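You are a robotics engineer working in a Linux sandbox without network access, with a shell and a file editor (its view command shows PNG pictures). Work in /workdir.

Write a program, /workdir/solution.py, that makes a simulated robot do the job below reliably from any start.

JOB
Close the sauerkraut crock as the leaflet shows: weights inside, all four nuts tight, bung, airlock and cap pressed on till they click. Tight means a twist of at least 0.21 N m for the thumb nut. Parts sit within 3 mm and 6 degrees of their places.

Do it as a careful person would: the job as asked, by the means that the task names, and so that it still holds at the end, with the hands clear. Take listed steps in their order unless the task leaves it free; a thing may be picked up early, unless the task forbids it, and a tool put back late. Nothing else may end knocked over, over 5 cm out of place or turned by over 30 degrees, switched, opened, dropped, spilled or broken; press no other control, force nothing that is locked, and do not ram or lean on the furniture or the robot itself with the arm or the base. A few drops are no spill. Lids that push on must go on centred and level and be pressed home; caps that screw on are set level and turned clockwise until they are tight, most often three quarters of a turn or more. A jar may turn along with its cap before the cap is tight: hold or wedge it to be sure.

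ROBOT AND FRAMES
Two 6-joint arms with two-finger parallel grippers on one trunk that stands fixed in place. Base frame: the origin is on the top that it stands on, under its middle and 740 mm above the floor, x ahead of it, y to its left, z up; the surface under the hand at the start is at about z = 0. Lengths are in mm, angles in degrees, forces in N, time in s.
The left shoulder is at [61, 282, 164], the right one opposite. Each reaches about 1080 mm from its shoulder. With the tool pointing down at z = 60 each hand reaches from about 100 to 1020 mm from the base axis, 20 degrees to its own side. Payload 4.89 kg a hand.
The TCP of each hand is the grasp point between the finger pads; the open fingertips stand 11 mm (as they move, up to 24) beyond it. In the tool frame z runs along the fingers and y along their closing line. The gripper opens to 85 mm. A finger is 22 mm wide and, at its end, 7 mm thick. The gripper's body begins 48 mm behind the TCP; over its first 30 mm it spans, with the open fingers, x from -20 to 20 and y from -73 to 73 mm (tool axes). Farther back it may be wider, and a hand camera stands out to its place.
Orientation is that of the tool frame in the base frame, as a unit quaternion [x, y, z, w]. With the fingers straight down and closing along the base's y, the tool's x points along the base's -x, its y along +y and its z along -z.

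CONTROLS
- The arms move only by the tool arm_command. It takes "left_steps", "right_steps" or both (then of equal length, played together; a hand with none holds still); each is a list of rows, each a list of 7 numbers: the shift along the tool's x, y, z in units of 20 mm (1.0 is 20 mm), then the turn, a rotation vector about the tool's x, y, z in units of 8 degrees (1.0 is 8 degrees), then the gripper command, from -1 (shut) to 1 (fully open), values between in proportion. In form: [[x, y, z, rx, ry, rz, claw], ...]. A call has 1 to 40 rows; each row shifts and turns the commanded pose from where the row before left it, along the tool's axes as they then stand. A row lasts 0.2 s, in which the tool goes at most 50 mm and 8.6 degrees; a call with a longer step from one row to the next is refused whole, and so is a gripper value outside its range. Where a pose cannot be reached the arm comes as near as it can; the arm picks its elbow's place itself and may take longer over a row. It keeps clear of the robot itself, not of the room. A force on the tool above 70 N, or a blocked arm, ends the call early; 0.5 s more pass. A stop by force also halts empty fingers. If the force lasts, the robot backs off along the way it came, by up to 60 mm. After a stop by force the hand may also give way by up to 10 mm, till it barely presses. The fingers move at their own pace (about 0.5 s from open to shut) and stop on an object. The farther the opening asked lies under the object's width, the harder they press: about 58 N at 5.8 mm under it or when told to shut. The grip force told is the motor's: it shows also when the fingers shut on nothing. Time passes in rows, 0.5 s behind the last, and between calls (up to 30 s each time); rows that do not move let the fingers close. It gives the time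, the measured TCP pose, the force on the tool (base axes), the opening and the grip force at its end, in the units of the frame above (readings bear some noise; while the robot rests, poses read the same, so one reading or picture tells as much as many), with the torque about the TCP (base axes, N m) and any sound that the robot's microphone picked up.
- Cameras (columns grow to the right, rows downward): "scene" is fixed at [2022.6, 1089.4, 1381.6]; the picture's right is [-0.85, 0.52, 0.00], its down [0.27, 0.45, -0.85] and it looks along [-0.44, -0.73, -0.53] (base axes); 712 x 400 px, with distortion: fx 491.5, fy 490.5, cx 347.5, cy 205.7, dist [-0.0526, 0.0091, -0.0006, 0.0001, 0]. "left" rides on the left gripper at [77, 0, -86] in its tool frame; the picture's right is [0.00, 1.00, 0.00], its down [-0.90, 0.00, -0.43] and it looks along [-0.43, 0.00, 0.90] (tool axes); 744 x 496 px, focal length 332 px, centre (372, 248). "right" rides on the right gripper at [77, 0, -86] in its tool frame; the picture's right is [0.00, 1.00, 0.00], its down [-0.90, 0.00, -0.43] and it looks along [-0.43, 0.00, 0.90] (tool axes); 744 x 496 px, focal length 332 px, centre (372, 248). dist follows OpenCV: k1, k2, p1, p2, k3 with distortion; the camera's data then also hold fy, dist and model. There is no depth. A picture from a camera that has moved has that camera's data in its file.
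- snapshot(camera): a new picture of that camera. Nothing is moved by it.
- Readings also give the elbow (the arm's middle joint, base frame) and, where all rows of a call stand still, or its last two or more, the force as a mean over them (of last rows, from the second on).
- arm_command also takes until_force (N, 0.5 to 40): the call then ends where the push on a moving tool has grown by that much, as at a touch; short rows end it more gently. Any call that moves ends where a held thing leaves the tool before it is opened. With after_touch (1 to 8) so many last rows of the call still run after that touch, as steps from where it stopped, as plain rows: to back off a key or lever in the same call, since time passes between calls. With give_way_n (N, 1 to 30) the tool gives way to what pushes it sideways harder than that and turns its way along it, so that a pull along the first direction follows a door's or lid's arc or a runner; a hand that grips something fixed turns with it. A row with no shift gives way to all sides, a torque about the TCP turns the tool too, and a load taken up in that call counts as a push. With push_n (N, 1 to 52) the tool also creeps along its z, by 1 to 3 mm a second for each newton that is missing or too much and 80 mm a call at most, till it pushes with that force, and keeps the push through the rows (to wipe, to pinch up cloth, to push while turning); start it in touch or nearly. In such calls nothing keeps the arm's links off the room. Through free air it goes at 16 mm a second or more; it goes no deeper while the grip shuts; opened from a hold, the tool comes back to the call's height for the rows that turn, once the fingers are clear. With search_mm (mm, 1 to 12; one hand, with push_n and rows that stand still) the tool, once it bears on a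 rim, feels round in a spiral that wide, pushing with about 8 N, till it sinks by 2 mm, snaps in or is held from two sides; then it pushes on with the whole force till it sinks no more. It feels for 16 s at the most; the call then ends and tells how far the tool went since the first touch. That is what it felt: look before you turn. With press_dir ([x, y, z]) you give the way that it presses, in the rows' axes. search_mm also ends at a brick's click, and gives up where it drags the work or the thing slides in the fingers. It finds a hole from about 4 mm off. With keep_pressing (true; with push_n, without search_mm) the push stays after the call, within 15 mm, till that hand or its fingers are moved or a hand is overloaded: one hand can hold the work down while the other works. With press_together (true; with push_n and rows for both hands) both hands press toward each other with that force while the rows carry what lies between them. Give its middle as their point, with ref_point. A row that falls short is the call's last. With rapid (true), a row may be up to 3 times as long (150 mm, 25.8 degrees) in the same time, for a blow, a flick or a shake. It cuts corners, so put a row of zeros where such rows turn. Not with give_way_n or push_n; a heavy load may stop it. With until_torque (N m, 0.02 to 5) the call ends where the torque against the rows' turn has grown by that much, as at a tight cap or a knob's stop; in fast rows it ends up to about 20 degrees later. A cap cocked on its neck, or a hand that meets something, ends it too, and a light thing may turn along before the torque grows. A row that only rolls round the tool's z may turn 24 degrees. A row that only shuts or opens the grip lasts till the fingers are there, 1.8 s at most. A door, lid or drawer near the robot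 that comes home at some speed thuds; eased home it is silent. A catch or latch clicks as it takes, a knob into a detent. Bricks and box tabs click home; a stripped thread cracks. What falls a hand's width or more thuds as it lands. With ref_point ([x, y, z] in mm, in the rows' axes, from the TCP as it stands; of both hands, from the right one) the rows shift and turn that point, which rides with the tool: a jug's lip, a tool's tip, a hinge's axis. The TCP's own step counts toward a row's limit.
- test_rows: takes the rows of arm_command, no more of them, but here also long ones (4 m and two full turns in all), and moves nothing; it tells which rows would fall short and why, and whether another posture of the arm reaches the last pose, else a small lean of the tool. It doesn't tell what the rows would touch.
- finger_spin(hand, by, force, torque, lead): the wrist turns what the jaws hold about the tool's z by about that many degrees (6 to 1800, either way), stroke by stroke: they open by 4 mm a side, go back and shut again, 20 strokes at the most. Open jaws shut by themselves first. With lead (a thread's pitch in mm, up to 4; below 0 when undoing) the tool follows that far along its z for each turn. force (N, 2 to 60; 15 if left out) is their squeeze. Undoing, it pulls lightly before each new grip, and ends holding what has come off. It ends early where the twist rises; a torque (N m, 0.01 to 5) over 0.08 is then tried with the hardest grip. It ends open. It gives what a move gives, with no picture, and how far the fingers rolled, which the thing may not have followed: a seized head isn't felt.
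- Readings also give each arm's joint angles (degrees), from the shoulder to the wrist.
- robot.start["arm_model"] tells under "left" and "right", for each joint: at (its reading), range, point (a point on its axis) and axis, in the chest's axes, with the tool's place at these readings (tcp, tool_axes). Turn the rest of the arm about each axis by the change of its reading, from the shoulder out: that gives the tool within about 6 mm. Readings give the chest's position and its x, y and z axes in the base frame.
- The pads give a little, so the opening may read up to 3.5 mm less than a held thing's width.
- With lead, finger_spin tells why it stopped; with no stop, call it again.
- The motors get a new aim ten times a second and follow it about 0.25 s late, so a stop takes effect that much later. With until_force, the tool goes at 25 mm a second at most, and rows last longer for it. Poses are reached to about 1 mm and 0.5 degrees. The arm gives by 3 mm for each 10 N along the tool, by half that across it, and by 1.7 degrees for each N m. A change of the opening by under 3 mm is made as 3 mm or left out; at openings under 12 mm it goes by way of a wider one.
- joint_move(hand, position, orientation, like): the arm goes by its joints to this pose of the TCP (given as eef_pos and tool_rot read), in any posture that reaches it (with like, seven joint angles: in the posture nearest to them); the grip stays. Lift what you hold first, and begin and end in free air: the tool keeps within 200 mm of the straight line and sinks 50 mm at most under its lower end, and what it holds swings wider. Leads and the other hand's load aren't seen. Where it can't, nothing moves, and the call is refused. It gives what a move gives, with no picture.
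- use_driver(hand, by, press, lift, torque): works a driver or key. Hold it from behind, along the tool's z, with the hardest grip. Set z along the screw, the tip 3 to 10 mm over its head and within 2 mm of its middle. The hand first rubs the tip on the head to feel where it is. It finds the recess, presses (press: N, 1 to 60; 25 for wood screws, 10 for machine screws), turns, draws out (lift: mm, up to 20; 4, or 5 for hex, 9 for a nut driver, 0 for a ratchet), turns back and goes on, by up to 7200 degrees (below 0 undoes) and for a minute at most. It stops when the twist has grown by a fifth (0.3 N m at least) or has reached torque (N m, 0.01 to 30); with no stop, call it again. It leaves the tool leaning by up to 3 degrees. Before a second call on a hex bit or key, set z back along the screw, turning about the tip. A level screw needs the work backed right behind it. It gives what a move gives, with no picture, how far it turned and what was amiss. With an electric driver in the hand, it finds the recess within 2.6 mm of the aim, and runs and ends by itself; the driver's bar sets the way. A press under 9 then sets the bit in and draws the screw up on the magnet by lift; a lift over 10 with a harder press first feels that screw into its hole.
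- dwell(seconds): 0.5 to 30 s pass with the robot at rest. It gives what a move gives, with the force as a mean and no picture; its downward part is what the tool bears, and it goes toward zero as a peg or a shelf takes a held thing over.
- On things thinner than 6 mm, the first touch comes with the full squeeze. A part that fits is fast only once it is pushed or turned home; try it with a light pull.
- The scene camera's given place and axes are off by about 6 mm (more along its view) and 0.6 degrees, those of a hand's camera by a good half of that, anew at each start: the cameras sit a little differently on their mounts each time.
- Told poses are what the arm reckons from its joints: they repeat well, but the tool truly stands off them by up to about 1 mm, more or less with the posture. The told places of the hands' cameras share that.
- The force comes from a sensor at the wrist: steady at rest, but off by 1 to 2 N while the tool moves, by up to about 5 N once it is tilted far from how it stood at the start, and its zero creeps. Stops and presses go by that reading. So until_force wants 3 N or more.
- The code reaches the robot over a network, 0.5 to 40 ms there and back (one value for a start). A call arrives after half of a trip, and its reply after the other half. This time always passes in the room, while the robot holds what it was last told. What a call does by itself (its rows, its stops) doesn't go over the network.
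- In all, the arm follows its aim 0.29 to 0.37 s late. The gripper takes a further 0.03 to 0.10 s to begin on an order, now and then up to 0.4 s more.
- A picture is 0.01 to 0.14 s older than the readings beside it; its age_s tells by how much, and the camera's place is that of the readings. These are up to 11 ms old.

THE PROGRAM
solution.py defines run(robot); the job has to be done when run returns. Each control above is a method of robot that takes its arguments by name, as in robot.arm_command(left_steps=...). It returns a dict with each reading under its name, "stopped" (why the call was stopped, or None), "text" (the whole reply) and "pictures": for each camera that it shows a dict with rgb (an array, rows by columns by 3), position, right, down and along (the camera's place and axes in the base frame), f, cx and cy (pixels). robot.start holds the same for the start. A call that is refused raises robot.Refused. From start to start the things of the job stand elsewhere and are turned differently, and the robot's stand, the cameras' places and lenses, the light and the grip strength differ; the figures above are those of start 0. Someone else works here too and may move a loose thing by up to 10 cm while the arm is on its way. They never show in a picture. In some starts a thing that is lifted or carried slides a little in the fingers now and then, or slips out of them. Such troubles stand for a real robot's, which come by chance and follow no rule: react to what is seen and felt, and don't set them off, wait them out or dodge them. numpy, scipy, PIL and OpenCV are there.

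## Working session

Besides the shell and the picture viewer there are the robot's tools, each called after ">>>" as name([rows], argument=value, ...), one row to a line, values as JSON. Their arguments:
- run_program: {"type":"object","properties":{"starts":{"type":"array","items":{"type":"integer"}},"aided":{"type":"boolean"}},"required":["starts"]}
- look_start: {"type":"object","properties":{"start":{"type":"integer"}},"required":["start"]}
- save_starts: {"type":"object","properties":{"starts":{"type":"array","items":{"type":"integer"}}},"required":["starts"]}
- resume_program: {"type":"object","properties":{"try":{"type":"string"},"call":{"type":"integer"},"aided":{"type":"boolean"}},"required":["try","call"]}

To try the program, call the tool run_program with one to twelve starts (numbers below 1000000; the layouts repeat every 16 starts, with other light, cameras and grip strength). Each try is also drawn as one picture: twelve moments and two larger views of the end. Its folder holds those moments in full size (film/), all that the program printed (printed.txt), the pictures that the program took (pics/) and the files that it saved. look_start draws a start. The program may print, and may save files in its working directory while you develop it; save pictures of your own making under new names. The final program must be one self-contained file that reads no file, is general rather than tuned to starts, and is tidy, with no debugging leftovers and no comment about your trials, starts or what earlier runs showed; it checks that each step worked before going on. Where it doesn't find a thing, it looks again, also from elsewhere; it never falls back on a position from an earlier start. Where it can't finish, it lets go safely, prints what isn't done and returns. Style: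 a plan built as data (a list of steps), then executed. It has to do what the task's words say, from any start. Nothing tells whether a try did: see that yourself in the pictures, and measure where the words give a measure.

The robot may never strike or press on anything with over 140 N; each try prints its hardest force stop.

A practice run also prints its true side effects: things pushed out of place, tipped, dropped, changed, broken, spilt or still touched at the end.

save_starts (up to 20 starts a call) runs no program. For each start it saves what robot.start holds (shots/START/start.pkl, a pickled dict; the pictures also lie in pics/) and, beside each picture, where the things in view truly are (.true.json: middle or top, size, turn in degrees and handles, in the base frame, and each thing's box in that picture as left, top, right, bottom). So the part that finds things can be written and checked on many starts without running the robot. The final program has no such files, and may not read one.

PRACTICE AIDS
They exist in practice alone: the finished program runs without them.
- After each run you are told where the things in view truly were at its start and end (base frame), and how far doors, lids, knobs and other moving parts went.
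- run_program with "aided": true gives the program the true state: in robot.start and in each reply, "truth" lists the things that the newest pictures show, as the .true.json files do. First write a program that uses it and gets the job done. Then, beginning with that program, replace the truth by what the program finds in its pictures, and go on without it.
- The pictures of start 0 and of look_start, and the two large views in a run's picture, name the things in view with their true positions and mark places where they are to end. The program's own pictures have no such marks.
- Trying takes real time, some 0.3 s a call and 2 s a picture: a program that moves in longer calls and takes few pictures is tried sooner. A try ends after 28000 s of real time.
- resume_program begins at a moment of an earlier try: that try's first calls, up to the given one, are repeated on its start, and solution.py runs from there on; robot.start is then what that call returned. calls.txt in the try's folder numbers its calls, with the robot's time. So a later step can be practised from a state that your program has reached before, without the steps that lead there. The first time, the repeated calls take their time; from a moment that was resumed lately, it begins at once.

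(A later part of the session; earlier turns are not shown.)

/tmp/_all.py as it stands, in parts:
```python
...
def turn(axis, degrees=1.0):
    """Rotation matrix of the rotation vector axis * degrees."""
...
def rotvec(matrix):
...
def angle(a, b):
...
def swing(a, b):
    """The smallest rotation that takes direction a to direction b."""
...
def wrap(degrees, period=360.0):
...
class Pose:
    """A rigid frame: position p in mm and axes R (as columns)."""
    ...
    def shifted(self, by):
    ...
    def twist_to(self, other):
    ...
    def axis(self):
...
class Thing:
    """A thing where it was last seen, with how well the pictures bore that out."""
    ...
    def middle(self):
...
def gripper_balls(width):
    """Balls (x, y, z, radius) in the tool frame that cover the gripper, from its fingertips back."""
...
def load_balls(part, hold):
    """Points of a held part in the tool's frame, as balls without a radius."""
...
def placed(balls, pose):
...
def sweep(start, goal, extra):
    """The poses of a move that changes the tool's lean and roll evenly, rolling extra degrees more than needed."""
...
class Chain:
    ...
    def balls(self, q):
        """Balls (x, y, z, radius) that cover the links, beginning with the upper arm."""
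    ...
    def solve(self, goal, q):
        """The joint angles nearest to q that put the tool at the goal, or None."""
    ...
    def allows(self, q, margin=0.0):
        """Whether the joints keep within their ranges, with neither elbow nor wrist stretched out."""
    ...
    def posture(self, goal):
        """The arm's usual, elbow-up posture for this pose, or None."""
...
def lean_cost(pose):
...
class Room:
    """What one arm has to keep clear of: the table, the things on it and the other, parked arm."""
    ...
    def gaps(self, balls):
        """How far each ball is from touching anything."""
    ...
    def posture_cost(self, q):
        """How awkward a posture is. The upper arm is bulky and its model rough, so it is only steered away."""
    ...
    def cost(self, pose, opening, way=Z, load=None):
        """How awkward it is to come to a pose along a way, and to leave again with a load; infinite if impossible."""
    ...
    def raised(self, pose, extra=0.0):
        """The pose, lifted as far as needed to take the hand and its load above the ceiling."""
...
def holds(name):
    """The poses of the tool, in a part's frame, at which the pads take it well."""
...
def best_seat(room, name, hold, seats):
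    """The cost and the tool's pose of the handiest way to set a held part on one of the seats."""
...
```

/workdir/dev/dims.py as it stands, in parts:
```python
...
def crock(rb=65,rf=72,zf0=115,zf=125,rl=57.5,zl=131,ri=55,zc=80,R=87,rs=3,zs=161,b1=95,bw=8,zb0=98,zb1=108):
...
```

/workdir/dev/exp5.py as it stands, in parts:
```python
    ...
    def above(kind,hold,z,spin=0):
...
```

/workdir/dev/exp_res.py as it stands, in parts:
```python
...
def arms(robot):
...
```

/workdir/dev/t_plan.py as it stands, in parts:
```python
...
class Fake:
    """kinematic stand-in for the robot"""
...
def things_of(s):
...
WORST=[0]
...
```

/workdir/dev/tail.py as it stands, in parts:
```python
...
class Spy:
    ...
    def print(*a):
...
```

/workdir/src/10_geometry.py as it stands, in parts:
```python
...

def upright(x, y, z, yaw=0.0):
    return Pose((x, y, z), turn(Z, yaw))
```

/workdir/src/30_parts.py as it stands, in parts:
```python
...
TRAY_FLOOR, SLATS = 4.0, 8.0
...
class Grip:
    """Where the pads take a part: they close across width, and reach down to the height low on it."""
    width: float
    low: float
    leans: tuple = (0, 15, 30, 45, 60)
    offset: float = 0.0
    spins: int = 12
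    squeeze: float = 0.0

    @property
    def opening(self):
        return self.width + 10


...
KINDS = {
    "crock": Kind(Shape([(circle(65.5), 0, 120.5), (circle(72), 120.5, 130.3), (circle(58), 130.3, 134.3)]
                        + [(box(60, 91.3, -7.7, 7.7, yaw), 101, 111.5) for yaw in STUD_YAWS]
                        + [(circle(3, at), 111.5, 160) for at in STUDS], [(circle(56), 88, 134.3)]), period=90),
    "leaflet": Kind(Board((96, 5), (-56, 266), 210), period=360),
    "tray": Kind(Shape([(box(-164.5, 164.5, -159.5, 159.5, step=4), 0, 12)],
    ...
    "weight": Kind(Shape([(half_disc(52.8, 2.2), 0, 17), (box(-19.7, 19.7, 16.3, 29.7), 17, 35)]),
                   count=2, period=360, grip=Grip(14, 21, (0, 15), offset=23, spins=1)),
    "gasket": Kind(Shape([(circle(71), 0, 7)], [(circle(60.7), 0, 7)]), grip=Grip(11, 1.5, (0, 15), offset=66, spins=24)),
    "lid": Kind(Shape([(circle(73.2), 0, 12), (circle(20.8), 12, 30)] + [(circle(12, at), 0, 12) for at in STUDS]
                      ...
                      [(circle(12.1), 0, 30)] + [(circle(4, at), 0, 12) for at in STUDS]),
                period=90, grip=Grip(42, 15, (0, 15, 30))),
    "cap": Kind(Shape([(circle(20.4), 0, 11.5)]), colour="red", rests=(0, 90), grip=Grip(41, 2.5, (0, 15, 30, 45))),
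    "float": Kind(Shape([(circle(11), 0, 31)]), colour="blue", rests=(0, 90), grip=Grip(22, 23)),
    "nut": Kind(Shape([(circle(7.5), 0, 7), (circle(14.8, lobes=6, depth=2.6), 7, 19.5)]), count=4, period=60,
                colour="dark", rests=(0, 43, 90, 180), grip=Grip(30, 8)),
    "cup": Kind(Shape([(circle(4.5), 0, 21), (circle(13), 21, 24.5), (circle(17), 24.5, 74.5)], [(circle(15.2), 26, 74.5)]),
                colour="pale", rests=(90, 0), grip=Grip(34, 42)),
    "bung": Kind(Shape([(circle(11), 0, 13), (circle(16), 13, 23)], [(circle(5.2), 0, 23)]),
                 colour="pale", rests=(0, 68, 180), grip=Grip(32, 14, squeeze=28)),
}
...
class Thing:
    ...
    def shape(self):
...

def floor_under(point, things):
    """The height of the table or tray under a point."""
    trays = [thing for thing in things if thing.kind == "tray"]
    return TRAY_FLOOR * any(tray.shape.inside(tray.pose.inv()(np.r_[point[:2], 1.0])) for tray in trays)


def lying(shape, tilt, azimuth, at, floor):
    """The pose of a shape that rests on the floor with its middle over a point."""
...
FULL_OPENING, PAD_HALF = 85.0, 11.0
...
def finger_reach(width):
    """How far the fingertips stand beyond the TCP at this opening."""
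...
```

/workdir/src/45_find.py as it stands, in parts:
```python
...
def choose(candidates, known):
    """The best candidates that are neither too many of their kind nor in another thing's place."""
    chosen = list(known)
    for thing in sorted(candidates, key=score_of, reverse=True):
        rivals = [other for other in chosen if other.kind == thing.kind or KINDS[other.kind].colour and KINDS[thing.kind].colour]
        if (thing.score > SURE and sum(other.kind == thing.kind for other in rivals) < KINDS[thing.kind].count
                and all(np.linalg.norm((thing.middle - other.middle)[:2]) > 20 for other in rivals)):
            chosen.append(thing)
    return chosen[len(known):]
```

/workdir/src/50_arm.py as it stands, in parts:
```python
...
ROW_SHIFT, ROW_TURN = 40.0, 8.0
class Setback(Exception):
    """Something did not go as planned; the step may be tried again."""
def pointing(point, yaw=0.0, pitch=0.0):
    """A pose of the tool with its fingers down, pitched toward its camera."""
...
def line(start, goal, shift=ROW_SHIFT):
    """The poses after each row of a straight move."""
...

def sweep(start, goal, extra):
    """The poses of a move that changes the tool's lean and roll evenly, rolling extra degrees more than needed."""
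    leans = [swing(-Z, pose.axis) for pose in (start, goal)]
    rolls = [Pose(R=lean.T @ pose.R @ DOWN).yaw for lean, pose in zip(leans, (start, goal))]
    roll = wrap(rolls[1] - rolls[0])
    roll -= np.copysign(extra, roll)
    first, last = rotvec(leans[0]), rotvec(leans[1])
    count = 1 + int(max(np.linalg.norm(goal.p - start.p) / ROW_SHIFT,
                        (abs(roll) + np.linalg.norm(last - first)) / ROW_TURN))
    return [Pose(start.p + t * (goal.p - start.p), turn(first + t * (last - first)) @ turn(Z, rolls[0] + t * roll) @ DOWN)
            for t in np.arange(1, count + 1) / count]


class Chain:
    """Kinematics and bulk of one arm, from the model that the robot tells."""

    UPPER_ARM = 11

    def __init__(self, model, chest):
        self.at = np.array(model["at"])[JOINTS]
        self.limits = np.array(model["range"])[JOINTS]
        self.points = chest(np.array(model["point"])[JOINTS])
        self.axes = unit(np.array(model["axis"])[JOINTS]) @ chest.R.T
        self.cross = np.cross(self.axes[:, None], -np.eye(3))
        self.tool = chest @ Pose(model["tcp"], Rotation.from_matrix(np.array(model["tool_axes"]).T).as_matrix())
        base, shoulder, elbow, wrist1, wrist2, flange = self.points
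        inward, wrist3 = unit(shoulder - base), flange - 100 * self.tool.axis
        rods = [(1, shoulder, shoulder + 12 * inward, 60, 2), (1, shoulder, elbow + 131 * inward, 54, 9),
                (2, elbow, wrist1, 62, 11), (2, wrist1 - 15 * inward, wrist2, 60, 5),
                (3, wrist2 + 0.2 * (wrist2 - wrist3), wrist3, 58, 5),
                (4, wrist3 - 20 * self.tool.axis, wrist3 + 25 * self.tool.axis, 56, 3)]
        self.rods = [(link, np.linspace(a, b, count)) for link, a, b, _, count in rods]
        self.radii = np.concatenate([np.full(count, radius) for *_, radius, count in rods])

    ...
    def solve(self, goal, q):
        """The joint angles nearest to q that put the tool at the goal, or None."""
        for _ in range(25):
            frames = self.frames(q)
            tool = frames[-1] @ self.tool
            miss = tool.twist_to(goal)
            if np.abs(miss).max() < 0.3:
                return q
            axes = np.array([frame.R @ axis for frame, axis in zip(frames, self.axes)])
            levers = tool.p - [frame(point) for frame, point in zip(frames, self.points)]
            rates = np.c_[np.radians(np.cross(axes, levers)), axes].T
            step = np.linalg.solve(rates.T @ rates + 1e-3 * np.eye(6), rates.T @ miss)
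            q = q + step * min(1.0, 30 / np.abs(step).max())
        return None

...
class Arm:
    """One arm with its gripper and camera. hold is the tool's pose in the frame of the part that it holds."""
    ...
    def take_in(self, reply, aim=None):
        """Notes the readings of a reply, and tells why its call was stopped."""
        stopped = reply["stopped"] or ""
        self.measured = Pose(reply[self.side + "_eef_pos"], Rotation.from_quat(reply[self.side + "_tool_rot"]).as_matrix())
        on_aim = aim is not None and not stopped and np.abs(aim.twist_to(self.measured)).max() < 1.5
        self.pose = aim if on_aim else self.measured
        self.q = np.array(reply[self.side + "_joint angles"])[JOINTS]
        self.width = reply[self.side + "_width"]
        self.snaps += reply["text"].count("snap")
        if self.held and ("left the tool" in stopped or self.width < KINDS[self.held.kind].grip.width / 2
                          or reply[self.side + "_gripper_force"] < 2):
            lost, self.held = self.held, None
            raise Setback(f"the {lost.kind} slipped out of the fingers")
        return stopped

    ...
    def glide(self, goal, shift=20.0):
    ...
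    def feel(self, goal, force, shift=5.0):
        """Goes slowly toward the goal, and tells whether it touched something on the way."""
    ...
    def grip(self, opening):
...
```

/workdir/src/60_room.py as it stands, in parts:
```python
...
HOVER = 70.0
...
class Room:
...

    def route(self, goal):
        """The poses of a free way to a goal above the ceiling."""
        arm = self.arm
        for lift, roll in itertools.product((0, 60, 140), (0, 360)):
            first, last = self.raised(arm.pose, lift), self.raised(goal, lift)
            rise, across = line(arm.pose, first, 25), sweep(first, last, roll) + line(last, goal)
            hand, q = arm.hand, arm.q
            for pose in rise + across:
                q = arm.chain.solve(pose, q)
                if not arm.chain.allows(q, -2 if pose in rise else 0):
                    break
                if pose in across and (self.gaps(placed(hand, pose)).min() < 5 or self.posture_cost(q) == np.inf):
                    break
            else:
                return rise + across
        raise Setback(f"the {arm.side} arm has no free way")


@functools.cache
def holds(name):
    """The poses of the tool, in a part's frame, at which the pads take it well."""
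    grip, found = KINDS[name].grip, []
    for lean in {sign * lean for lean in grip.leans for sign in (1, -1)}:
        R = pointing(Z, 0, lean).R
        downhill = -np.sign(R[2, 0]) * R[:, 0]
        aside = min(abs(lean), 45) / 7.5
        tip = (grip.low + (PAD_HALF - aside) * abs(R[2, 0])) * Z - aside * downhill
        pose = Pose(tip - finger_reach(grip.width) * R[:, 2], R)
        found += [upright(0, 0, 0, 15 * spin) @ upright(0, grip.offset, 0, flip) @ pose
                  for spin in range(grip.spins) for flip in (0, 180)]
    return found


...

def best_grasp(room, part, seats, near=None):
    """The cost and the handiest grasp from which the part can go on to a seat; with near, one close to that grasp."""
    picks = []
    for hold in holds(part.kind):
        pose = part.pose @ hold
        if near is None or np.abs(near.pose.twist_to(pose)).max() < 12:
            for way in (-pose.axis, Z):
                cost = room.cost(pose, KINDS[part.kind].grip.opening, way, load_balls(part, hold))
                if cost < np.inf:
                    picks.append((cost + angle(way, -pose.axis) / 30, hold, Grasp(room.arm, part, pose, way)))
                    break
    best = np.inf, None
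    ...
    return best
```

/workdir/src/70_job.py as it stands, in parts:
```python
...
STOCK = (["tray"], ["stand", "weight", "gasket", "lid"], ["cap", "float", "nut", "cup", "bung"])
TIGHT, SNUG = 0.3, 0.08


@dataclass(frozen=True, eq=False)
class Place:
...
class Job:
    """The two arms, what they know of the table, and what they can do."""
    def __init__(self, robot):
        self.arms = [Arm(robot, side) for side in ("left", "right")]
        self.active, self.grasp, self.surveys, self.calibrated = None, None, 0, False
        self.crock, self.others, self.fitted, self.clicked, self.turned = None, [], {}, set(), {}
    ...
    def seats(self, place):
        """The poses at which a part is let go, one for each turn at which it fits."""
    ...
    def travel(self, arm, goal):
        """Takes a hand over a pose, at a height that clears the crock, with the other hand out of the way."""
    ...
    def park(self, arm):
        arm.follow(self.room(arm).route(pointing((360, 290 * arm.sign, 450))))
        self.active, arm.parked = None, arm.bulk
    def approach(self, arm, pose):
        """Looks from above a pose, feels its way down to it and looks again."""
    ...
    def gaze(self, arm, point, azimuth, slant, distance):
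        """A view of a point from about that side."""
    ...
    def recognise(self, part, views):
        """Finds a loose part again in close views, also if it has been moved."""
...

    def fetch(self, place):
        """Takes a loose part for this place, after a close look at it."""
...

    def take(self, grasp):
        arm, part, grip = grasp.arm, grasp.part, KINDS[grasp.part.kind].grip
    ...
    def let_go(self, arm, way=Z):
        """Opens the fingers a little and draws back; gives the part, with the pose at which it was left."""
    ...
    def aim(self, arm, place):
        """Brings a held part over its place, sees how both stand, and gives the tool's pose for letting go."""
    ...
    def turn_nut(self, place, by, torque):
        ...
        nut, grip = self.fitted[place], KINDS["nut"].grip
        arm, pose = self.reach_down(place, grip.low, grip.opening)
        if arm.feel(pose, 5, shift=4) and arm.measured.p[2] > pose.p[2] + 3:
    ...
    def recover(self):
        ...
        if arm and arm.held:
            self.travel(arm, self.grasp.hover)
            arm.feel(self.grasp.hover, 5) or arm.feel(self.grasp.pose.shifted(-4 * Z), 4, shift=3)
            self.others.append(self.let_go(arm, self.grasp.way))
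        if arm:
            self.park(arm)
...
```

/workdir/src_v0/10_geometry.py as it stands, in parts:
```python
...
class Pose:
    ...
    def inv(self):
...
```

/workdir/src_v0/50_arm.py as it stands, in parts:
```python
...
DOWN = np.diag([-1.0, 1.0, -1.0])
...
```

```bash
cd /workdir; export OMP_NUM_THREADS=1
sed -i 's/pointing((360, 290 \* arm.sign, 450))/pointing((300, 310 * arm.sign, 520))/' src/70_job.py
cat > /tmp/t.py <<'E'
import os
exec(open('/workdir/dev/t_plan.py').read().split("for s in map(int")[0])
for s in map(int,sys.argv[1:]):
    job=Job(Fake(s)); TH=things_of(s); t0=time.time()
    LEAF=Room(job.arms[0],job.arms[1],[t for t in TH if t.kind=='leaflet'],0); LEAF.other=np.array([[0,0,1e4,1.]])
    for a in job.arms: job.active=a; job.park(a)
    job.crock=[t for t in TH if t.kind=='crock'][0]; job.others=[t for t in TH if t.kind in ('leaflet','tray','cup','float','cap','stand')]
    for place in [*WEIGHTS,GASKET,LID,*NUTS,BUNG]: job.fitted[place]=Thing(place.kind,job.crock.pose@place.seat)
    cup=[t for t in TH if t.kind=='cup'][0]
    print(s,'cup',cup.middle,'az',round(np.degrees(np.arctan2(cup.pose.axis[1],cup.pose.axis[0]))),'crock',job.crock.pose.p,[(t.kind,t.middle[:2].round()) for t in job.others if t.kind in('float','cap','stand')])
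    for arm in job.arms:
        room=job.room(arm,cup); out=[]
        for hold in holds('cup'):
            pose=cup.pose@hold
            if lean_cost(pose)==np.inf or abs(pose.R[2,1])>0.3: continue
            hand=gripper_balls(44); g=room.gaps(placed(hand,pose)); g2=room.gaps(placed(hand,pose.shifted(-50*pose.axis)))
            c=[room.cost(pose,44,w,load_balls(cup,hold)) for w in (-pose.axis,Z)]
            if abs(pose.R[2,1])<0.13: out.append(f'   {arm.side[0]} {angle(pose.axis,-Z):.0f}/{angle(hold.axis,-Z):.0f} cam{"U" if pose.R[2,0]>0 else "D"} gap {g.min():.0f}@{g.argmin()} {g2.min():.0f} c {np.round(c)} seat {best_seat(room,"cup",hold,job.seats(CUP))[0]:.0f}')
        print('\n'.join(sorted(out)))
E
python3 /tmp/t.py 3 6 12 9 11
```

```text
3 cup [432.3 271.5  21. ] az 36 crock [532.3 -10.2  -0. ] [('stand', array([463., 256.])), ('cap', array([632., 294.])), ('float', array([582., 369.]))]
   l 30/60 camD gap -4@16 35 c [inf inf] seat 8
   l 30/60 camU gap -4@50 35 c [inf inf] seat 8
   l 45/45 camD gap -6@87 17 c [inf inf] seat 5
   l 45/45 camU gap -4@50 29 c [inf inf] seat 5
   l 60/30 camD gap -24@87 -23 c [inf inf] seat 3
   l 60/30 camU gap -5@59 5 c [inf inf] seat 3
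   r 30/60 camD gap -4@16 35 c [inf inf] seat 8
   r 30/60 camU gap -4@50 35 c [inf inf] seat 8
   r 45/45 camD gap -6@87 17 c [inf inf] seat 5
   r 45/45 camU gap -4@50 29 c [inf inf] seat 5
   r 60/30 camD gap -24@87 -23 c [inf inf] seat 3
   r 60/30 camU gap -5@59 5 c [inf inf] seat 3
6 cup [428.5 262.   21. ] az 145 crock [520.3   0.2   0. ] [('stand', array([469., 297.])), ('float', array([480., 397.])), ('cap', array([638., 336.]))]
   l 30/60 camD gap 8@11 46 c [inf inf] seat 8
   l 30/60 camU gap 8@2 46 c [inf inf] seat 8
   l 45/45 camD gap 7@9 36 c [inf inf] seat 5
   l 45/45 camU gap 7@0 36 c [inf inf] seat 5
   l 60/30 camD gap -20@87 5 c [inf inf] seat 3
   l 60/30 camU gap 5@1 23 c [inf inf] seat 3
   r 30/60 camD gap 8@11 46 c [inf inf] seat 8
   r 30/60 camU gap 8@2 46 c [inf inf] seat 8
   r 45/45 camD gap 7@9 36 c [inf inf] seat 5
   r 45/45 camU gap 7@0 36 c [inf inf] seat 5
   r 60/30 camD gap -20@87 5 c [inf inf] seat 3
   r 60/30 camU gap 5@1 23 c [inf inf] seat 3
12 cup [452.8 382.6  21. ] az 9 crock [567.1  60.   -0. ] [('stand', array([471., 355.])), ('cap', array([640., 395.])), ('float', array([435., 336.]))]
   l 30/60 camD gap -3@20 35 c [inf inf] seat 8
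   l 30/60 camU gap -3@46 35 c [inf inf] seat 8
   l 45/45 camD gap -4@24 31 c [inf inf] seat 5
   l 45/45 camU gap -4@58 31 c [inf inf] seat 5
   l 60/30 camD gap -24@87 -11 c [inf inf] seat 3
   l 60/30 camU gap -4@59 24 c [inf inf] seat 3
   r 30/60 camD gap -3@20 35 c [inf inf] seat 8
   r 30/60 camU gap -3@46 35 c [inf inf] seat 8
   r 45/45 camD gap -4@24 31 c [inf inf] seat 5
   r 45/45 camU gap -4@58 31 c [inf inf] seat 5
   r 60/30 camD gap -24@87 -11 c [inf inf] seat 3
   r 60/30 camU gap -4@59 24 c [inf inf] seat 3
9 cup [530.7 472.7  21. ] az 132 crock [421.9  87.4   0. ] [('stand', array([470., 355.])), ('cap', array([640., 395.])), ('float', array([430., 345.]))]
   l 30/60 camD gap 10@9 46 c [61. 58.] seat 8
   l 30/60 camU gap 10@0 46 c [61. 58.] seat 8
   l 45/45 camD gap 7@8 34 c [62. 62.] seat 5
   l 45/45 camU gap 7@1 34 c [62. 62.] seat 5
   l 60/30 camD gap -20@87 5 c [inf inf] seat 3
   l 60/30 camU gap 5@2 24 c [46. 46.] seat 3
   r 30/60 camD gap 10@9 46 c [inf inf] seat 8
   r 30/60 camU gap 10@0 46 c [inf inf] seat 8
   r 45/45 camD gap 7@8 34 c [inf inf] seat 5
   r 45/45 camU gap 7@1 34 c [inf inf] seat 5
   r 60/30 camD gap -20@87 5 c [inf inf] seat 3
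   r 60/30 camU gap 5@2 24 c [inf inf] seat 3
11 cup [500.8 509.4  21. ] az -21 crock [560.3 119.1  -0. ] [('stand', array([469., 405.])), ('cap', array([640., 448.])), ('float', array([437., 481.]))]
   l 30/60 camD gap 10@11 54 c [67. 67.] seat 8
   l 30/60 camU gap 10@2 54 c [65. 65.] seat 8
   l 45/45 camD gap 5@87 42 c [74. 74.] seat 5
   l 45/45 camU gap 7@1 42 c [73. 73.] seat 5
   l 60/30 camD gap -25@87 1 c [inf inf] seat 3
   l 60/30 camU gap 4@85 28 c [80. 80.] seat 3
   r 30/60 camD gap 10@11 54 c [inf inf] seat 8
   r 30/60 camU gap 10@2 54 c [inf inf] seat 8
   r 45/45 camD gap 5@87 42 c [inf inf] seat 6
   r 45/45 camU gap 7@1 42 c [inf inf] seat 5
   r 60/30 camD gap -25@87 1 c [inf inf] seat 3
   r 60/30 camU gap 4@85 28 c [inf inf] seat 3
```

```bash
cd /workdir; export OMP_NUM_THREADS=1
cat > /tmp/t2.py <<'E'
exec(open('/tmp/t.py').read().split("    for arm in job.arms:\n        room")[0])
arm=job.arms[0]; room=job.room(arm,cup); ch=arm.chain
for hold in holds('cup'):
    pose=cup.pose@hold
    if lean_cost(pose)==np.inf or abs(pose.R[2,1])>0.13: continue
    for p in (pose,room.raised(pose.shifted(-70*pose.axis),30),room.raised(pose,30)):
        plain = Pose(p.p, swing(-Z, p.axis) @ DOWN)
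        q = ch.solve(plain, np.array([10.0, 10.0, 110.0, 120.0, 90.0, 10.0]))
        g=room.gaps(ch.balls(q))
        print(round(angle(pose.axis,-Z)),p.p,q,ch.posture(p),g.min().round(),g.argmin())
E
python3 /tmp/t2.py 6
```

```text
6 cup [428.5 262.   21. ] az 145 crock [520.3   0.2   0. ] [('stand', array([469., 297.])), ('float', array([480., 397.])), ('cap', array([638., 336.]))]
60 [410.1 274.6  29.1] [-39.9  98.7 172.5 296.2  33.5 -26.2] None 22.0 1Traceback (most recent call last):
  File "/tmp/t2.py", line 9, in <module>
    g=room.gaps(ch.balls(q))
                ~~~~~~~~^^^
  File "/tmp/_all.py", line 760, in balls
    frames = self.frames(q)
  File "/tmp/_all.py", line 754, in frames
    a = np.radians(q - self.at)[:, None, None]
                   ~~^~~~~~~~~
TypeError: unsupported operand type(s) for -: 'NoneType' and 'float'
```

```bash
cd /workdir; export OMP_NUM_THREADS=1
python3 - <<'E'
p='/workdir/src/50_arm.py'; s=open(p).read()
s=s.replace("""        self.rods = [(link""","""        self.wrist = Pose(wrist3, self.tool.R)
        self.rods = [(link""")
s=s.replace("""        for _ in range(25):
            frames = self.frames(q)
            tool = frames[-1] @ self.tool
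            miss = tool.twist_to(goal)
""","""        goal = goal @ self.tool.inv() @ self.wrist
        for _ in range(25):
            frames = self.frames(q)
            wrist = frames[-1] @ self.wrist
            miss = wrist.twist_to(goal)
""").replace("levers = tool.p - [","levers = wrist.p - [")
open(p,'w').write(s)

p='/workdir/src/30_parts.py'; s=open(p).read()
s=s.replace('''they close across width, and reach down to the height low on it."""
    width: float
    low: float
    leans: tuple = (0, 15, 30, 45, 60)''','''they close across width, and reach down to one of the heights lows on it."""
    width: float
    lows: tuple
    leans: tuple = (0, 15, 30, 45, 60, 90)''')
for a,b in (("Grip(14, 21,","Grip(14, (21,),"),("Grip(11, 1.5,","Grip(11, (1.5,),"),("Grip(42, 15,","Grip(42, (15,),"),("Grip(41, 2.5,","Grip(41, (2.5,),"),("Grip(22, 23)","Grip(22, (23,))"),("Grip(30, 8)","Grip(30, (8,))"),("Grip(34, 42)","Grip(34, (42, 30, 18))"),("Grip(32, 14,","Grip(32, (14,),")):
    assert a in s; s=s.replace(a,b)
open(p,'w').write(s)

p='/workdir/src/60_room.py'; s=open(p).read()
a=s.index("    for lean in {sign"); b=s.index("        found += [upright")
s=s[:a]+'''    for low, lean in itertools.product(grip.lows, {sign * lean for lean in grip.leans for sign in (1, -1)}):
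        R = pointing(Z, 0, lean).R
        tip = (low + PAD_HALF * abs(R[0, 2])) * Z + 6 * R[0, 2] * X
        pose = Pose(tip - finger_reach(grip.width) * R[:, 2], R)
'''+s[b:]
open(p,'w').write(s)
p='/workdir/src/70_job.py'; s=open(p).read()
s=s.replace("grip.low, grip.opening","grip.lows[0], grip.opening")
open(p,'w').write(s)
E
python3 /tmp/t2.py 6 | head -8
cat > /tmp/t3.py <<'E'
exec(open('/workdir/dev/t_plan.py').read().split("for s in map(int")[0])
for s in (1,6,10,12,13):
    job=Job(Fake(s)); TH=things_of(s); t0=time.time()
    LEAF=Room(job.arms[0],job.arms[1],[t for t in TH if t.kind=='leaflet'],0); LEAF.other=np.array([[0,0,1e4,1.]])
    out=[]
    def rep(t): out.append(f'{t} {WORST[0]:.0f}'); WORST[0]=0
    for a in job.arms:
        for p in (pointing((420,220*a.sign,400),0,45),pointing((500,290*a.sign,410),0,12)): job.travel(a,p); rep('s')
        job.park(a); rep('p')
    job.crock=[t for t in TH if t.kind=='crock'][0]; job.others=[t for t in TH if t.kind=='leaflet']
    for arm in job.arms:
        for side,slant,dist in ((170, 42, 320), (110, 30, 270), (45, 42, 320)): job.gaze(arm,job.crock.pose(90*Z),arm.sign*side,slant,dist); rep(f'{arm.side[0]}{side} {arm.q[5]:.0f}')
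    print(s,out)
E
python3 /tmp/t3.py
```

```text
6 cup [428.5 262.   21. ] az 145 crock [520.3   0.2   0. ] [('stand', array([469., 297.])), ('float', array([480., 397.])), ('cap', array([638., 336.]))]
60 [410.1 274.6  29.6] [-39.9  98.7 172.6 296.3  33.5 -26.2] None 22.0 1
1 ['s 0', 's 0', 'p 0', 's 0', 's 0', 'p 0', 'l170 15 0', 'l110 -54 0', 'l45 -128 0', 'r170 27 0', 'r110 -43 0', 'r45 -118 0']
6 ['s 0', 's 0', 'p 0', 's 0', 's 0', 'p 0', 'l170 27 0', 'l110 -45 0', 'l45 -122 0', 'r170 27 0', 'r110 -45 0', 'r45 -122 0']
10 ['s 0', 's 0', 'p 0', 's 0', 's 0', 'p 0', 'l170 38 0', 'l110 -36 0', 'l45 -115 0', 'r170 28 0', 'r110 -47 0', 'r45 -125 0']
12 ['s 0', 's 0', 'p 0', 's 0', 's 0', 'p 0', 'l170 18 0', 'l110 -52 0', 'l45 -101 0', 'r170 29 0', 'r110 -41 0', 'r45 -118 0']
13 ['s 0', 's 0', 'p 0', 's 0', 's 0', 'p 0', 'l170 26 0', 'l110 -47 0', 'l45 -124 0', 'r170 32 0', 'r110 -40 0', 'r45 -118 0']Traceback (most recent call last):
  File "/tmp/t2.py", line 9, in <module>
    g=room.gaps(ch.balls(q))
                ~~~~~~~~^^^
  File "/tmp/_all.py", line 761, in balls
    frames = self.frames(q)
  File "/tmp/_all.py", line 755, in frames
    a = np.radians(q - self.at)[:, None, None]
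                   ~~^~~~~~~~~
TypeError: unsupported operand type(s) for -: 'NoneType' and 'float'
```

```bash
cd /workdir; export OMP_NUM_THREADS=1
python3 - <<'E'
p='/workdir/src/70_job.py'; s=open(p).read()
a=s.index("    def fetch(self"); b=s.index("    def take(self")
s=s[:a]+'''    def plan_grasp(self, part, seats):
        """The cost and the handiest grasp with either arm; those like a failed one count as awkward."""
        return min((best_grasp(self.room(arm, part), part, seats, self.failed) for arm in self.arms), key=first_of)

    def clearing(self, part, seats):
        """The free resting pose on the nearest tray from which a part would go on to a seat best, and at what cost."""
        others = [thing for thing in self.stack + self.others if thing is not part]
        points = np.vstack([thing.pose(thing.shape.skin) for thing in others])
        trays = sorted((thing for thing in others if thing.kind == "tray"), key=lambda tray: gap(tray, part))
        spots = np.array([tray.pose((x, y, 0)) for tray in trays[:1] for x in SPOTS for y in SPOTS]).reshape(-1, 3)
        free = cKDTree(points[points[:, 2] > TRAY_FLOOR + 2, :2]).query(spots[:, :2])[0]
        order = np.argsort(np.linalg.norm(spots - self.crock.pose.p, axis=1) / 10 - np.minimum(free, 70))
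        tilt = max(rest for rest in KINDS[part.kind].rests if rest <= min(90, part.pose.tilt + 15))
        rests = [lying(part.shape, tilt, azimuth, spot, TRAY_FLOOR)
                 for spot in spots[order[:5:2]] for azimuth in range(0, 360, 60 if tilt else 360)]
        others, self.others = self.others, [thing for thing in self.others if thing is not part]
        costs = [self.plan_grasp(Thing(part.kind, rest), seats)[0] for rest in rests]
        self.others = others
        return min(zip(costs, rests), key=first_of, default=(np.inf, part.pose))

    def fetch(self, place):
        """Takes a loose part for this place after a close look at it. One that lies badly is first laid better."""
        for _ in range(5):
            parts = [thing for thing in self.others if thing.kind == place.kind]
            if not parts:
                raise Setback(f"no {place.kind} is to be seen")
            part, seats, direct = max(parts, key=lambda thing: thing.score + thing.pose.p[2] / 100), self.seats(place), True
            cost, grasp = self.plan_grasp(part, seats)
            if cost > AWKWARD and KINDS[part.kind].colour:
                later, rest = self.clearing(part, seats)
                rests = [rest @ upright(0, 0, 0, yaw) for yaw in range(0, 360, 15)]
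                first, detour = self.plan_grasp(part, rests)
                if first + later + 5 < cost:
                    grasp, seats, direct = detour, rests, False
            if grasp is None:
                raise Setback(f"the {place.kind} cannot be taken as it lies")
            self.grasp = grasp
            self.recognise(part, self.approach(grasp.arm, grasp.hover))
            _, grasp = best_grasp(self.room(grasp.arm, part), part, seats, self.failed, near=grasp)
            if grasp:
                arm = self.take(grasp)
                if direct:
                    return arm
                self.set_down(arm, best_seat(self.room(arm), part.kind, arm.hold, seats)[1], Z)
        raise Setback(f"the {place.kind} keeps looking different")

    def set_down(self, arm, pose, way):
        """Brings a held part to a pose of the tool along a way, and lets go where it rests."""
        hover = pose.shifted(HOVER * way)
        self.travel(arm, hover)
        if not arm.feel(hover, 5):
            arm.feel(pose.shifted(-4 * Z), 4, shift=3)
        self.others.append(self.let_go(arm, way))

'''+s[b:]
s=s.replace("""            self.travel(arm, self.grasp.hover)
            arm.feel(self.grasp.hover, 5) or arm.feel(self.grasp.pose.shifted(-4 * Z), 4, shift=3)
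            self.others.append(self.let_go(arm, self.grasp.way))
""","""            self.set_down(arm, self.grasp.pose, self.grasp.way)
""")
s=s.replace("TIGHT, SNUG = 0.3, 0.08\n","TIGHT, SNUG = 0.3, 0.08\nAWKWARD = 25.0\nSPOTS = range(-120, 121, 20)\n")
s=s.replace("self.active, self.grasp, self.surveys, self.calibrated = None, None, 0, False","self.active, self.grasp, self.failed, self.surveys, self.calibrated = None, None, [], 0, False")
s=s.replace("""        others, self.others = self.others, [thing for thing in self.others if thing is not part]
        costs = [self.plan_grasp(Thing(part.kind, rest), seats)[0] for rest in rests]
        self.others = others
""","""        rooms = [self.room(arm, part) for arm in self.arms]
        costs = [min(best_grasp(room, Thing(part.kind, rest), seats)[0] for room in rooms) for rest in rests]
""")
open(p,'w').write(s)
p='/workdir/src/60_room.py'; s=open(p).read()
s=s.replace("def best_grasp(room, part, seats, near=None):","def best_grasp(room, part, seats, failed=(), near=None):")
s=s.replace("""                    picks.append((cost + angle""","""                    cost += sum(1 + 3 * alike(old.pose, pose, 20) for old in failed if old.arm is room.arm)
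                    picks.append((cost + angle""")
s=s.replace("np.abs(near.pose.twist_to(pose)).max() < 12","alike(near.pose, pose, 12)")
open(p,'w').write(s)
p='/workdir/src/10_geometry.py'; s=open(p).read()
s=s.replace("def upright(","""def alike(a, b, within):
    \"\"\"Whether two poses differ by less than so many mm and degrees.\"\"\"
    return np.abs(a.twist_to(b)).max() < within


def upright(""")
open(p,'w').write(s)
p='/workdir/src/50_arm.py'; s=open(p).read()
s=s.replace("np.abs(aim.twist_to(self.measured)).max() < 1.5","alike(aim, self.measured, 1.5)")
open(p,'w').write(s)
p='/workdir/src/30_parts.py'; s=open(p).read()
s=s.replace("def floor_under(",'''def gap(a, b):
    """The distance between the middles of two things, seen from above."""
    return np.linalg.norm((a.middle - b.middle)[:2])


def floor_under(''')
open(p,'w').write(s)
p='/workdir/src/45_find.py'; s=open(p).read()
s=s.replace("np.linalg.norm((thing.middle - other.middle)[:2]) > 20","gap(thing, other) > 20")
open(p,'w').write(s)

p='/workdir/dev/t_plan.py'; s=open(p).read()
a=s.index("    for place in [*WEIGHTS")
s=s[:a]+'''    def approach(arm,pose): arm.width=85; job.travel(arm,pose); arm.glide(pose)
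    job.approach=approach; job.recognise=lambda *a:None
    def take(g):
        a,part=g.arm,g.part; a.glide(g.hover); a.glide(g.pose); a.held,a.hold=part,part.pose.inv()@g.pose; a.width=KINDS[part.kind].grip.width; job.others.remove(part); a.glide(g.hover)
        txt.append(f'{a.side[0]}'+(f' t{angle(g.pose.axis,-Z):.0f}' if angle(g.pose.axis,-Z)>7 else '')+(f' z{a.hold.p[2]:.0f}' if part.kind=='cup' else '')); return a
    job.take=take
    Arm.feel=lambda arm,goal,force,shift=5: arm.glide(goal.shifted(4*Z*(shift==3)))
    Arm.grip=lambda arm,w:None
    for place in [*WEIGHTS,GASKET,LID,*NUTS,BUNG,CUP,FLOAT,CAP]:
        WORST[0]=0; txt=[]
        try:
            a=job.fetch(place)
            c2,pose=best_seat(job.room(a),place.kind,a.hold,job.seats(place))
            hover=pose.shifted((job.top+14-(pose@a.hold.inv()).p[2])*Z)
            job.travel(a,hover.shifted(40*Z-35*hover.R[:,0])); a.glide(hover); a.glide(pose); a.held=None; a.glide(pose.shifted(70*Z))
        except Setback as e:
            txt.append(f'!!{e}')
            for a in job.arms: a.held=None
        job.fitted[place]=Thing(place.kind,job.crock.pose@place.seat)
        out.append(f'{place.kind[:3]} {">".join(txt)}'+(f'/{angle(pose.axis,-Z):.0f}' if angle(pose.axis,-Z)>7 else '')+(f' L{WORST[0]:.0f}' if WORST[0]<0 else ''))
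    WORST[0]=0
    print(s,'|'.join(out),f'{time.time()-t0:.0f}s',flush=True)
'''
open(p,'w').write(s)
E
(python3 dev/t_plan.py 0 1 2 3 4 5 6 7 > /tmp/a.txt 2>&1 &  python3 dev/t_plan.py 8 9 10 11 12 13 14 15 > /tmp/b.txt 2>&1; wait); cat /tmp/a.txt /tmp/b.txt
```

```text
0 walk L0|wei r|wei l|gas r|lid r|nut r t15/15|nut l t30/30 L-13|nut l t15/15|nut r t15/15|bun l|cup l t45 z66/45 L-16|flo l t15/15 L-6|cap l t15/15 L-12 31s
1 walk L0|wei r|wei r|gas r|lid r|nut l|nut l|nut l|nut l|bun l|cup l z65|flo l|cap l 40s
2 walk L0|wei l|wei r|gas r|lid r|nut l|nut l|nut l|nut l|bun l|cup l t30 z39/60|flo l|cap l 30s
3 walk L0|wei r|wei l|gas r|lid r|nut l|nut l|nut l|nut r t15/15|bun l|cup l t30 z39/60|flo l|cap l 29s
4 walk L0|wei r t15/15 L-1|wei l|gas r|lid r|nut l|nut l|nut l|nut r t15/15|bun l|cup l t45 z54/45|flo l|cap l 30s
5 walk L0|wei r|wei l|gas r|lid r|nut r|nut l|nut r t15/15|nut l L-2|bun !!the bung cannot be taken as it lies|cup l t47 z66/45 L-18|flo l t30/30 L-19|cap l t15/15 L-16 50s
6 walk L0|wei r|wei r|gas r|lid r|nut l|nut l|nut l|nut r t15/15|bun l|cup !!the right arm has no free way|flo l|cap l 31s
7 walk L0|wei r|wei r|gas r|lid r|nut l|nut l L-2|nut l L-6|nut l t15/15 L-5|bun l|cup l t45 z54/45|flo l L-4|cap l L-6 35s
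8 walk L0|wei r|wei r|gas r|lid r|nut l|nut r|nut l|nut l/15|bun l|cup l t45 z66/45|flo l|cap l 29s
9 walk L0|wei r|wei l|gas r|lid r|nut r|nut l t45/45 L-12|nut l t15/15|nut r t28/15|bun l|cup l t60 z68/30 L-49|flo l t15/15|cap r t45/45 L-14 61s
10 walk L0|wei r|wei r|gas r|lid r|nut l|nut l|nut l|nut l t15/15|bun l|cup l t45 z66/45|flo l|cap l 27s
11 walk L0|wei r|wei l|gas r|lid r|nut r t15/15|nut l t30/30|nut l t30/30 L-9|nut l|bun l|cup l t33 z39/60 L-37|flo l t30/30 L-4|cap l t30/30 L-27 87s
12 walk L0|wei r|wei r|gas r|lid r|nut r t30/30 L-6|nut r|nut l|nut r|bun l|cup l t47 z42/45 L-29|flo l t15/15|cap l t30/30 L-27 66s
13 walk L0|wei r|wei r|gas r|lid r|nut r|nut l|nut l|nut l|bun r t38/30|cup l t45 z42/45|flo l|cap l 30s
14 walk L0|wei r|wei r|gas r|lid r|nut l|nut l|nut l|nut l|bun l|cup l t45 z54/45|flo l|cap l 32s
15 walk L0|wei r|wei r|gas r|lid r|nut l L-1|nut r|nut l|nut l|bun l|cup l t30 z51/60|flo l|cap l L-1 30s
```

```bash
cd /workdir; export OMP_NUM_THREADS=1
cat > /tmp/t4.py <<'E'
exec(open('/workdir/dev/t_plan.py').read().split("for s in map(int")[0])
for s,kind,PL,done in ((5,'bung',BUNG,[]),(6,'cup',CUP,[BUNG])):
    job=Job(Fake(s)); TH=things_of(s); t0=time.time()
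    LEAF=Room(job.arms[0],job.arms[1],[t for t in TH if t.kind=='leaflet'],0); LEAF.other=np.array([[0,0,1e4,1.]])
    for a in job.arms: job.active=a; job.park(a)
    job.crock=[t for t in TH if t.kind=='crock'][0]; job.others=[t for t in TH if t.kind in ('leaflet','tray','cup','float','cap','stand',kind)]
    for place in [*WEIGHTS,GASKET,LID,*NUTS,*done]: job.fitted[place]=Thing(place.kind,job.crock.pose@place.seat)
    cup=[t for t in TH if t.kind==kind][0]
    print(s,kind,cup.middle,'tilt',cup.pose.tilt,'az',round(np.degrees(np.arctan2(cup.pose.axis[1],cup.pose.axis[0]))),'crock',job.crock.pose.p,[(t.kind,t.middle[:2].round()) for t in job.others if t.kind in('float','cap','stand','cup')])
    for arm in job.arms:
        room=job.room(arm,cup); out=[]
        for hold in holds(kind):
            pose=cup.pose@hold
            if lean_cost(pose)==np.inf or abs(pose.R[2,1])>0.13: continue
            hand=gripper_balls(KINDS[kind].grip.opening); g=room.gaps(placed(hand,pose)); g2=room.gaps(placed(hand,pose.shifted(-50*pose.axis)))
            c=[room.cost(pose,KINDS[kind].grip.opening,w,load_balls(cup,hold)) for w in (-pose.axis,Z)]
            if kind=='bung' or min(c)<99: out.append(f'   {arm.side[0]} {angle(pose.axis,-Z):.0f}/{angle(hold.axis,-Z):.0f} cam{"U" if pose.R[2,0]>0 else "D"} gap {g.min():.0f}@{g.argmin()} {g2.min():.0f} c {np.round(c)} seat {best_seat(room,kind,hold,job.seats(PL))[0]:.0f}')
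        print('\n'.join(sorted(out)))
    c,g=job.plan_grasp(cup,job.seats(PL))
    if g:
        a=g.arm; room=job.room(a); goal=room.raised(g.hover); print(c,a.side,goal.p,a.chain.posture(goal))
        for roll in (0,360):
            q=a.q
            for p in sweep(a.pose,goal,roll):
                q=a.chain.solve(p,q); print(p.p,q,room.gaps(placed(a.hand,p)).min().round(),room.gaps(a.chain.balls(q))[11:].min().round()) if not a.chain.allows(q) or room.gaps(placed(a.hand,p)).min()<5 or room.posture_cost(q)==np.inf else 0
E
python3 /tmp/t4.py
```

```text
5 bung [363.3 399.8  15.2] tilt 67.99999845162964 az 177 crock [438.3  87.6   0. ] [('stand', array([476., 384.])), ('cap', array([647., 417.])), ('float', array([417., 455.])), ('cup', array([557., 457.]))]
   l 22/90 camD gap 12@10 42 c [13. 13.] seat inf
   l 22/90 camU gap 12@3 42 c [11. 11.] seat inf
   l 23/45 camD gap 12@11 58 c [inf inf] seat 5
   l 23/45 camU gap 12@2 58 c [inf inf] seat 5
   l 38/30 camD gap 10@11 49 c [inf inf] seat 3
   l 38/30 camU gap 10@2 49 c [inf inf] seat 3
   l 53/15 camD gap -5@87 25 c [inf inf] seat 1
   l 53/15 camU gap 8@2 38 c [inf inf] seat 1
   l 8/60 camD gap 14@11 64 c [inf inf] seat 8
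   l 8/60 camU gap 14@2 64 c [inf inf] seat 8
   r 22/90 camD gap 12@10 42 c [inf inf] seat inf
   r 22/90 camU gap 12@3 42 c [inf inf] seat inf
   r 23/45 camD gap 12@11 58 c [3. 3.] seat 5
   r 23/45 camU gap 12@2 58 c [3. 4.] seat 5
   r 38/30 camD gap 10@11 49 c [inf inf] seat 3
   r 38/30 camU gap 10@2 49 c [inf inf] seat 3
   r 53/15 camD gap -5@87 24 c [inf inf] seat 2
   r 53/15 camU gap 8@2 24 c [inf inf] seat 1
   r 8/60 camD gap 14@11 64 c [inf inf] seat 8
   r 8/60 camU gap 14@2 64 c [inf inf] seat 8
8.610678977934963 right [317.5 402.5 207.1] [ 69.7  53.6  36.3  96.9 112.   71.7]
[312.3 188.8 301. ] [ 61.1  18.9  77.7 103.7 104.5  62.6] 22.0 -8.0
[313.1 224.4 285.3] [ 62.9  23.9  73.2 104.3 105.8  64.4] 18.0 -23.0
[314.  260.  269.7] [ 64.5  29.1  68.1 104.3 107.   66.2] 31.0 -18.0
[311.7 165.  311.4] [  59.8   15.6   80.4  103.   103.7 -178.8] 32.0 9.0
[312.  179.9 304.9] [  60.7   17.7   78.8  103.5  104.2 -185.4] 25.0 -2.0
[312.4 194.7 298.3] [  61.4   19.7   77.1  103.8  104.7 -192.1] 20.0 -12.0
[312.8 209.6 291.8] [  62.2   21.8   75.2  104.1  105.2 -198.8] 18.0 -18.0
[313.1 224.4 285.3] [  62.9   23.9   73.3  104.3  105.8 -205.5] 18.0 -22.0
[313.5 239.2 278.8] [  63.6   26.    71.2  104.3  106.3 -212.3] 22.0 -23.0
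[313.9 254.1 272.3] [  64.3   28.2   69.   104.3  106.8 -219.1] 28.0 -20.0
[314.2 268.9 265.8] [  64.9   30.4   66.7  104.2  107.3 -225.9] 36.0 -13.0
[314.6 283.8 259.2] [  65.6   32.6   64.3  104.   107.8 -232.8] 45.0 -4.0
[315.  298.6 252.7] [  66.2   34.9   61.6  103.6  108.4 -239.6] 56.0 8.0
[315.3 313.5 246.2] [  66.7   37.3   58.9  103.2  108.9 -246.5] 63.0 12.0
[315.7 328.3 239.7] [  67.3   39.7   55.9  102.6  109.4 -253.4] 66.0 12.0
[316.1 343.2 233.2] [  67.8   42.2   52.5  101.8  109.9 -260.4] 71.0 15.0
[316.4 358.  226.6] [  68.3   44.8   49.   100.9  110.4 -267.3] 77.0 21.0
[316.8 372.8 220.1] [  68.8   47.6   45.2   99.8  110.9 -274.3] 85.0 26.0
[317.2 387.7 213.6] [  69.3   50.5   41.    98.5  111.4 -281.3] 94.0 32.0
[317.5 402.5 207.1] [  69.7   53.6   36.1   96.8  112.  -288.3] 99.0 40.0
6 cup [428.5 262.   21. ] tilt 90.0000015679854 az 145 crock [520.3   0.2   0. ] [('stand', array([469., 297.])), ('float', array([480., 397.])), ('cap', array([638., 336.])), ('cup', array([428., 262.]))]
   l 0/90 camD gap 3@24 42 c [0. 0.] seat inf
   l 0/90 camD gap 4@24 42 c [0. 0.] seat inf
   l 0/90 camD gap 8@11 43 c [0. 0.] seat inf
   l 0/90 camU gap 3@58 42 c [2. 2.] seat inf
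   l 0/90 camU gap 4@58 42 c [1. 1.] seat inf
   l 0/90 camU gap 8@2 43 c [1. 1.] seat inf
   r 0/90 camD gap 3@24 42 c [1. 1.] seat inf
   r 0/90 camD gap 4@24 42 c [1. 1.] seat inf
   r 0/90 camD gap 8@11 43 c [1. 1.] seat inf
   r 0/90 camU gap 3@58 42 c [1. 1.] seat inf
   r 0/90 camU gap 4@58 42 c [1. 1.] seat inf
   r 0/90 camU gap 8@2 43 c [1. 1.] seat inf
   r 45/45 camD gap 2@24 34 c [6. 6.] seat 5
   r 45/45 camD gap 7@11 34 c [6. 6.] seat 5
   r 45/45 camU gap 2@58 34 c [6. 6.] seat 5
   r 45/45 camU gap 7@2 34 c [6. 6.] seat 5
11.388518432123933 right [380.4 295.  216.6] [ 68.3  51.2  41.8  80.6 133.6 -72.2]
[357.  118.5 305.1] [ 60.5  18.9  78.5  94.2 121.7 -41.7] 41.0 -7.0
[360.3 143.7 292.4] [ 61.9  23.   75.   93.7 123.5 -45.9] 38.0 -15.0
[363.7 169.  279.8] [ 63.2  27.2  71.1  92.7 125.3 -50.2] 44.0 -8.0
[346.3  38.3 345.3] [ 55.    6.4  87.   93.7 115.9 178.4] 98.0 72.0
[348.7  56.7 336.1] [ 56.4   9.2  85.4  94.1 117.3 186.5] 81.0 52.0
[351.2  75.  326.9] [ 57.7  12.   83.6  94.4 118.6 194.5] 65.0 31.0
[353.6  93.3 317.7] [ 59.   14.9  81.6  94.4 119.9 202.5] 53.0 13.0
[356.  111.7 308.5] [ 60.1  17.8  79.3  94.3 121.2 210.4] 44.0 -2.0
[358.5 130.  299.3] [ 61.2  20.7  76.9  94.  122.5 218.2] 39.0 -12.0
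[360.9 148.3 290.1] [ 62.2  23.7  74.3  93.5 123.8 226. ] 38.0 -15.0
[363.4 166.7 280.9] [ 63.1  26.8  71.4  92.8 125.1 233.8] 43.0 -9.0
[365.8 185.  271.7] [ 64.   29.9  68.3  91.9 126.3 241.5] 51.0 3.0
[368.2 203.3 262.5] [ 64.8  33.1  64.9  90.7 127.6 249.3] 64.0 20.0
[370.7 221.7 253.3] [ 65.6  36.4  61.2  89.4 128.8 257. ] 78.0 29.0
[373.1 240.  244.1] [ 66.3  39.8  57.1  87.7 130.  264.7] 95.0 28.0
[375.5 258.3 234.9] [ 67.   43.4  52.6  85.7 131.2 272.4] 102.0 32.0
[378.  276.7 225.8] [ 67.7  47.2  47.6  83.4 132.4 280.1] 112.0 40.0
[380.4 295.  216.6] [ 68.3  51.3  41.8  80.5 133.6 287.8] 124.0 49.0
```

```bash
cd /workdir; export OMP_NUM_THREADS=1
python3 - <<'E'
p='/workdir/src/60_room.py'; s=open(p).read()
a=s.index("    def route(self"); b=s.index("@functools.cache\ndef holds")
s=s[:a]+'''    def route(self, goal):
        """The poses of a free way to a goal above the ceiling, if need be higher up or bowed away from the robot."""
        for lift, bow, roll in itertools.product((0, 60, 140), (0, 90, 160), (0, 360)):
            first, last = self.raised(self.arm.pose, lift), self.raised(goal, lift)
            rise, across = line(self.arm.pose, first, 25), sweep(first, last, roll, bow) + line(last, goal)
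            if self.passable(rise, across):
                return rise + across
        raise Setback(f"the {self.arm.side} arm has no free way")

    def passable(self, rise, across):
        chain, hand, q = self.arm.chain, self.arm.hand, self.arm.q
        for pose in rise + across:
            q = chain.solve(pose, q)
            if not chain.allows(q, -2 if pose in rise else 0):
                return False
            if pose in across and (self.gaps(placed(hand, pose)).min() < 5 or self.posture_cost(q) == np.inf):
                return False
        return True


'''+s[b:]
open(p,'w').write(s)
p='/workdir/src/50_arm.py'; s=open(p).read()
a=s.index("def sweep("); b=s.index("class Chain")
s=s[:a]+'''def sweep(start, goal, extra, bow):
    """The poses of a move that changes lean and roll evenly. It rolls extra degrees more, and bows ahead by bow mm."""
    leans = [swing(-Z, pose.axis) for pose in (start, goal)]
    rolls = [Pose(R=lean.T @ pose.R @ DOWN).yaw for lean, pose in zip(leans, (start, goal))]
    roll = wrap(rolls[1] - rolls[0])
    roll -= np.copysign(extra, roll)
    first, last = rotvec(leans[0]), rotvec(leans[1])
    count = 1 + int(max((np.linalg.norm(goal.p - start.p) + np.pi * bow) / ROW_SHIFT,
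                        (abs(roll) + np.linalg.norm(last - first)) / ROW_TURN))
    return [Pose(start.p + t * (goal.p - start.p) + bow * np.sin(np.pi * t) * X,
                 turn(first + t * (last - first)) @ turn(Z, rolls[0] + t * roll) @ DOWN)
            for t in np.arange(1, count + 1) / count]


'''+s[b:]
open(p,'w').write(s)
E
(python3 dev/t_plan.py 5 > /tmp/a.txt 2>&1 &  python3 dev/t_plan.py 6 > /tmp/b.txt 2>&1; wait); cat /tmp/a.txt /tmp/b.txt; python3 dev/build.py stop=6
```

```text
5 walk L0|wei r|wei l|gas r|lid r|nut r|nut l|nut r t15/15|nut l L-2|bun !!the bung cannot be taken as it lies|cup l t47 z66/45 L-18|flo l t30/30 L-19|cap l t15/15 L-16 50s
6 walk L0|wei r|wei r|gas r|lid r|nut l|nut l|nut l|nut r t15/15|bun l|cup !!the right arm has no free way|flo l|cap l 31s
1543 lines
```

```bash
cd /workdir; export OMP_NUM_THREADS=1
cat > /tmp/t5.py <<'E'
src=open('/workdir/dev/t_plan.py').read()
src=src.replace("txt.append(f'!!{e}')","import traceback; traceback.print_exc(); print([(a.side,a.pose.p,a.q) for a in job.arms],job.active.side,job.grasp.pose.p); txt.append(f'!!{e}')")
exec(src)
E
python3 /tmp/t5.py 5 6 2>&1 | grep -v "^    "
```

```text
Traceback (most recent call last):
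  File "<string>", line 48, in <module>
  File "/tmp/_all.py", line 1255, in fetch
Setback: the bung cannot be taken as it lies
[('left', array([499.8,  30.3, 256.6]), array([ 28.3,  12. ,  90. , 102. ,  90. , -14.6])), ('right', array([ 300., -310.,  520.]), array([ -5.8, -27.5,  83.2,  55.7,  90. ,  -5.8]))] left [421.6 335.1  35.6]
5 walk L0|wei r|wei l|gas r|lid r|nut r|nut l|nut r t15/15|nut l L-2|bun !!the bung cannot be taken as it lies|cup l t47 z66/45 L-18|flo l t30/30 L-19|cap l t15/15 L-16 46s
Traceback (most recent call last):
  File "<string>", line 48, in <module>
  File "/tmp/_all.py", line 1257, in fetch
  File "<string>", line 37, in approach
  File "/tmp/_all.py", line 1111, in travel
  File "/tmp/_all.py", line 967, in route
Setback: the right arm has no free way
[('left', array([300., 310., 520.]), array([ -5.9, -27.5,  83.2,  55.6,  90. ,  -5.9])), ('right', array([ 300., -310.,  520.]), array([ -5.9, -27.5,  83.1,  55.7,  90. ,  -5.9]))] right [421.2 267.   33.2]
6 walk L0|wei r|wei r|gas r|lid r|nut l|nut l|nut l|nut r t15/15|bun l|cup !!the right arm has no free way|flo l|cap l 30s
```

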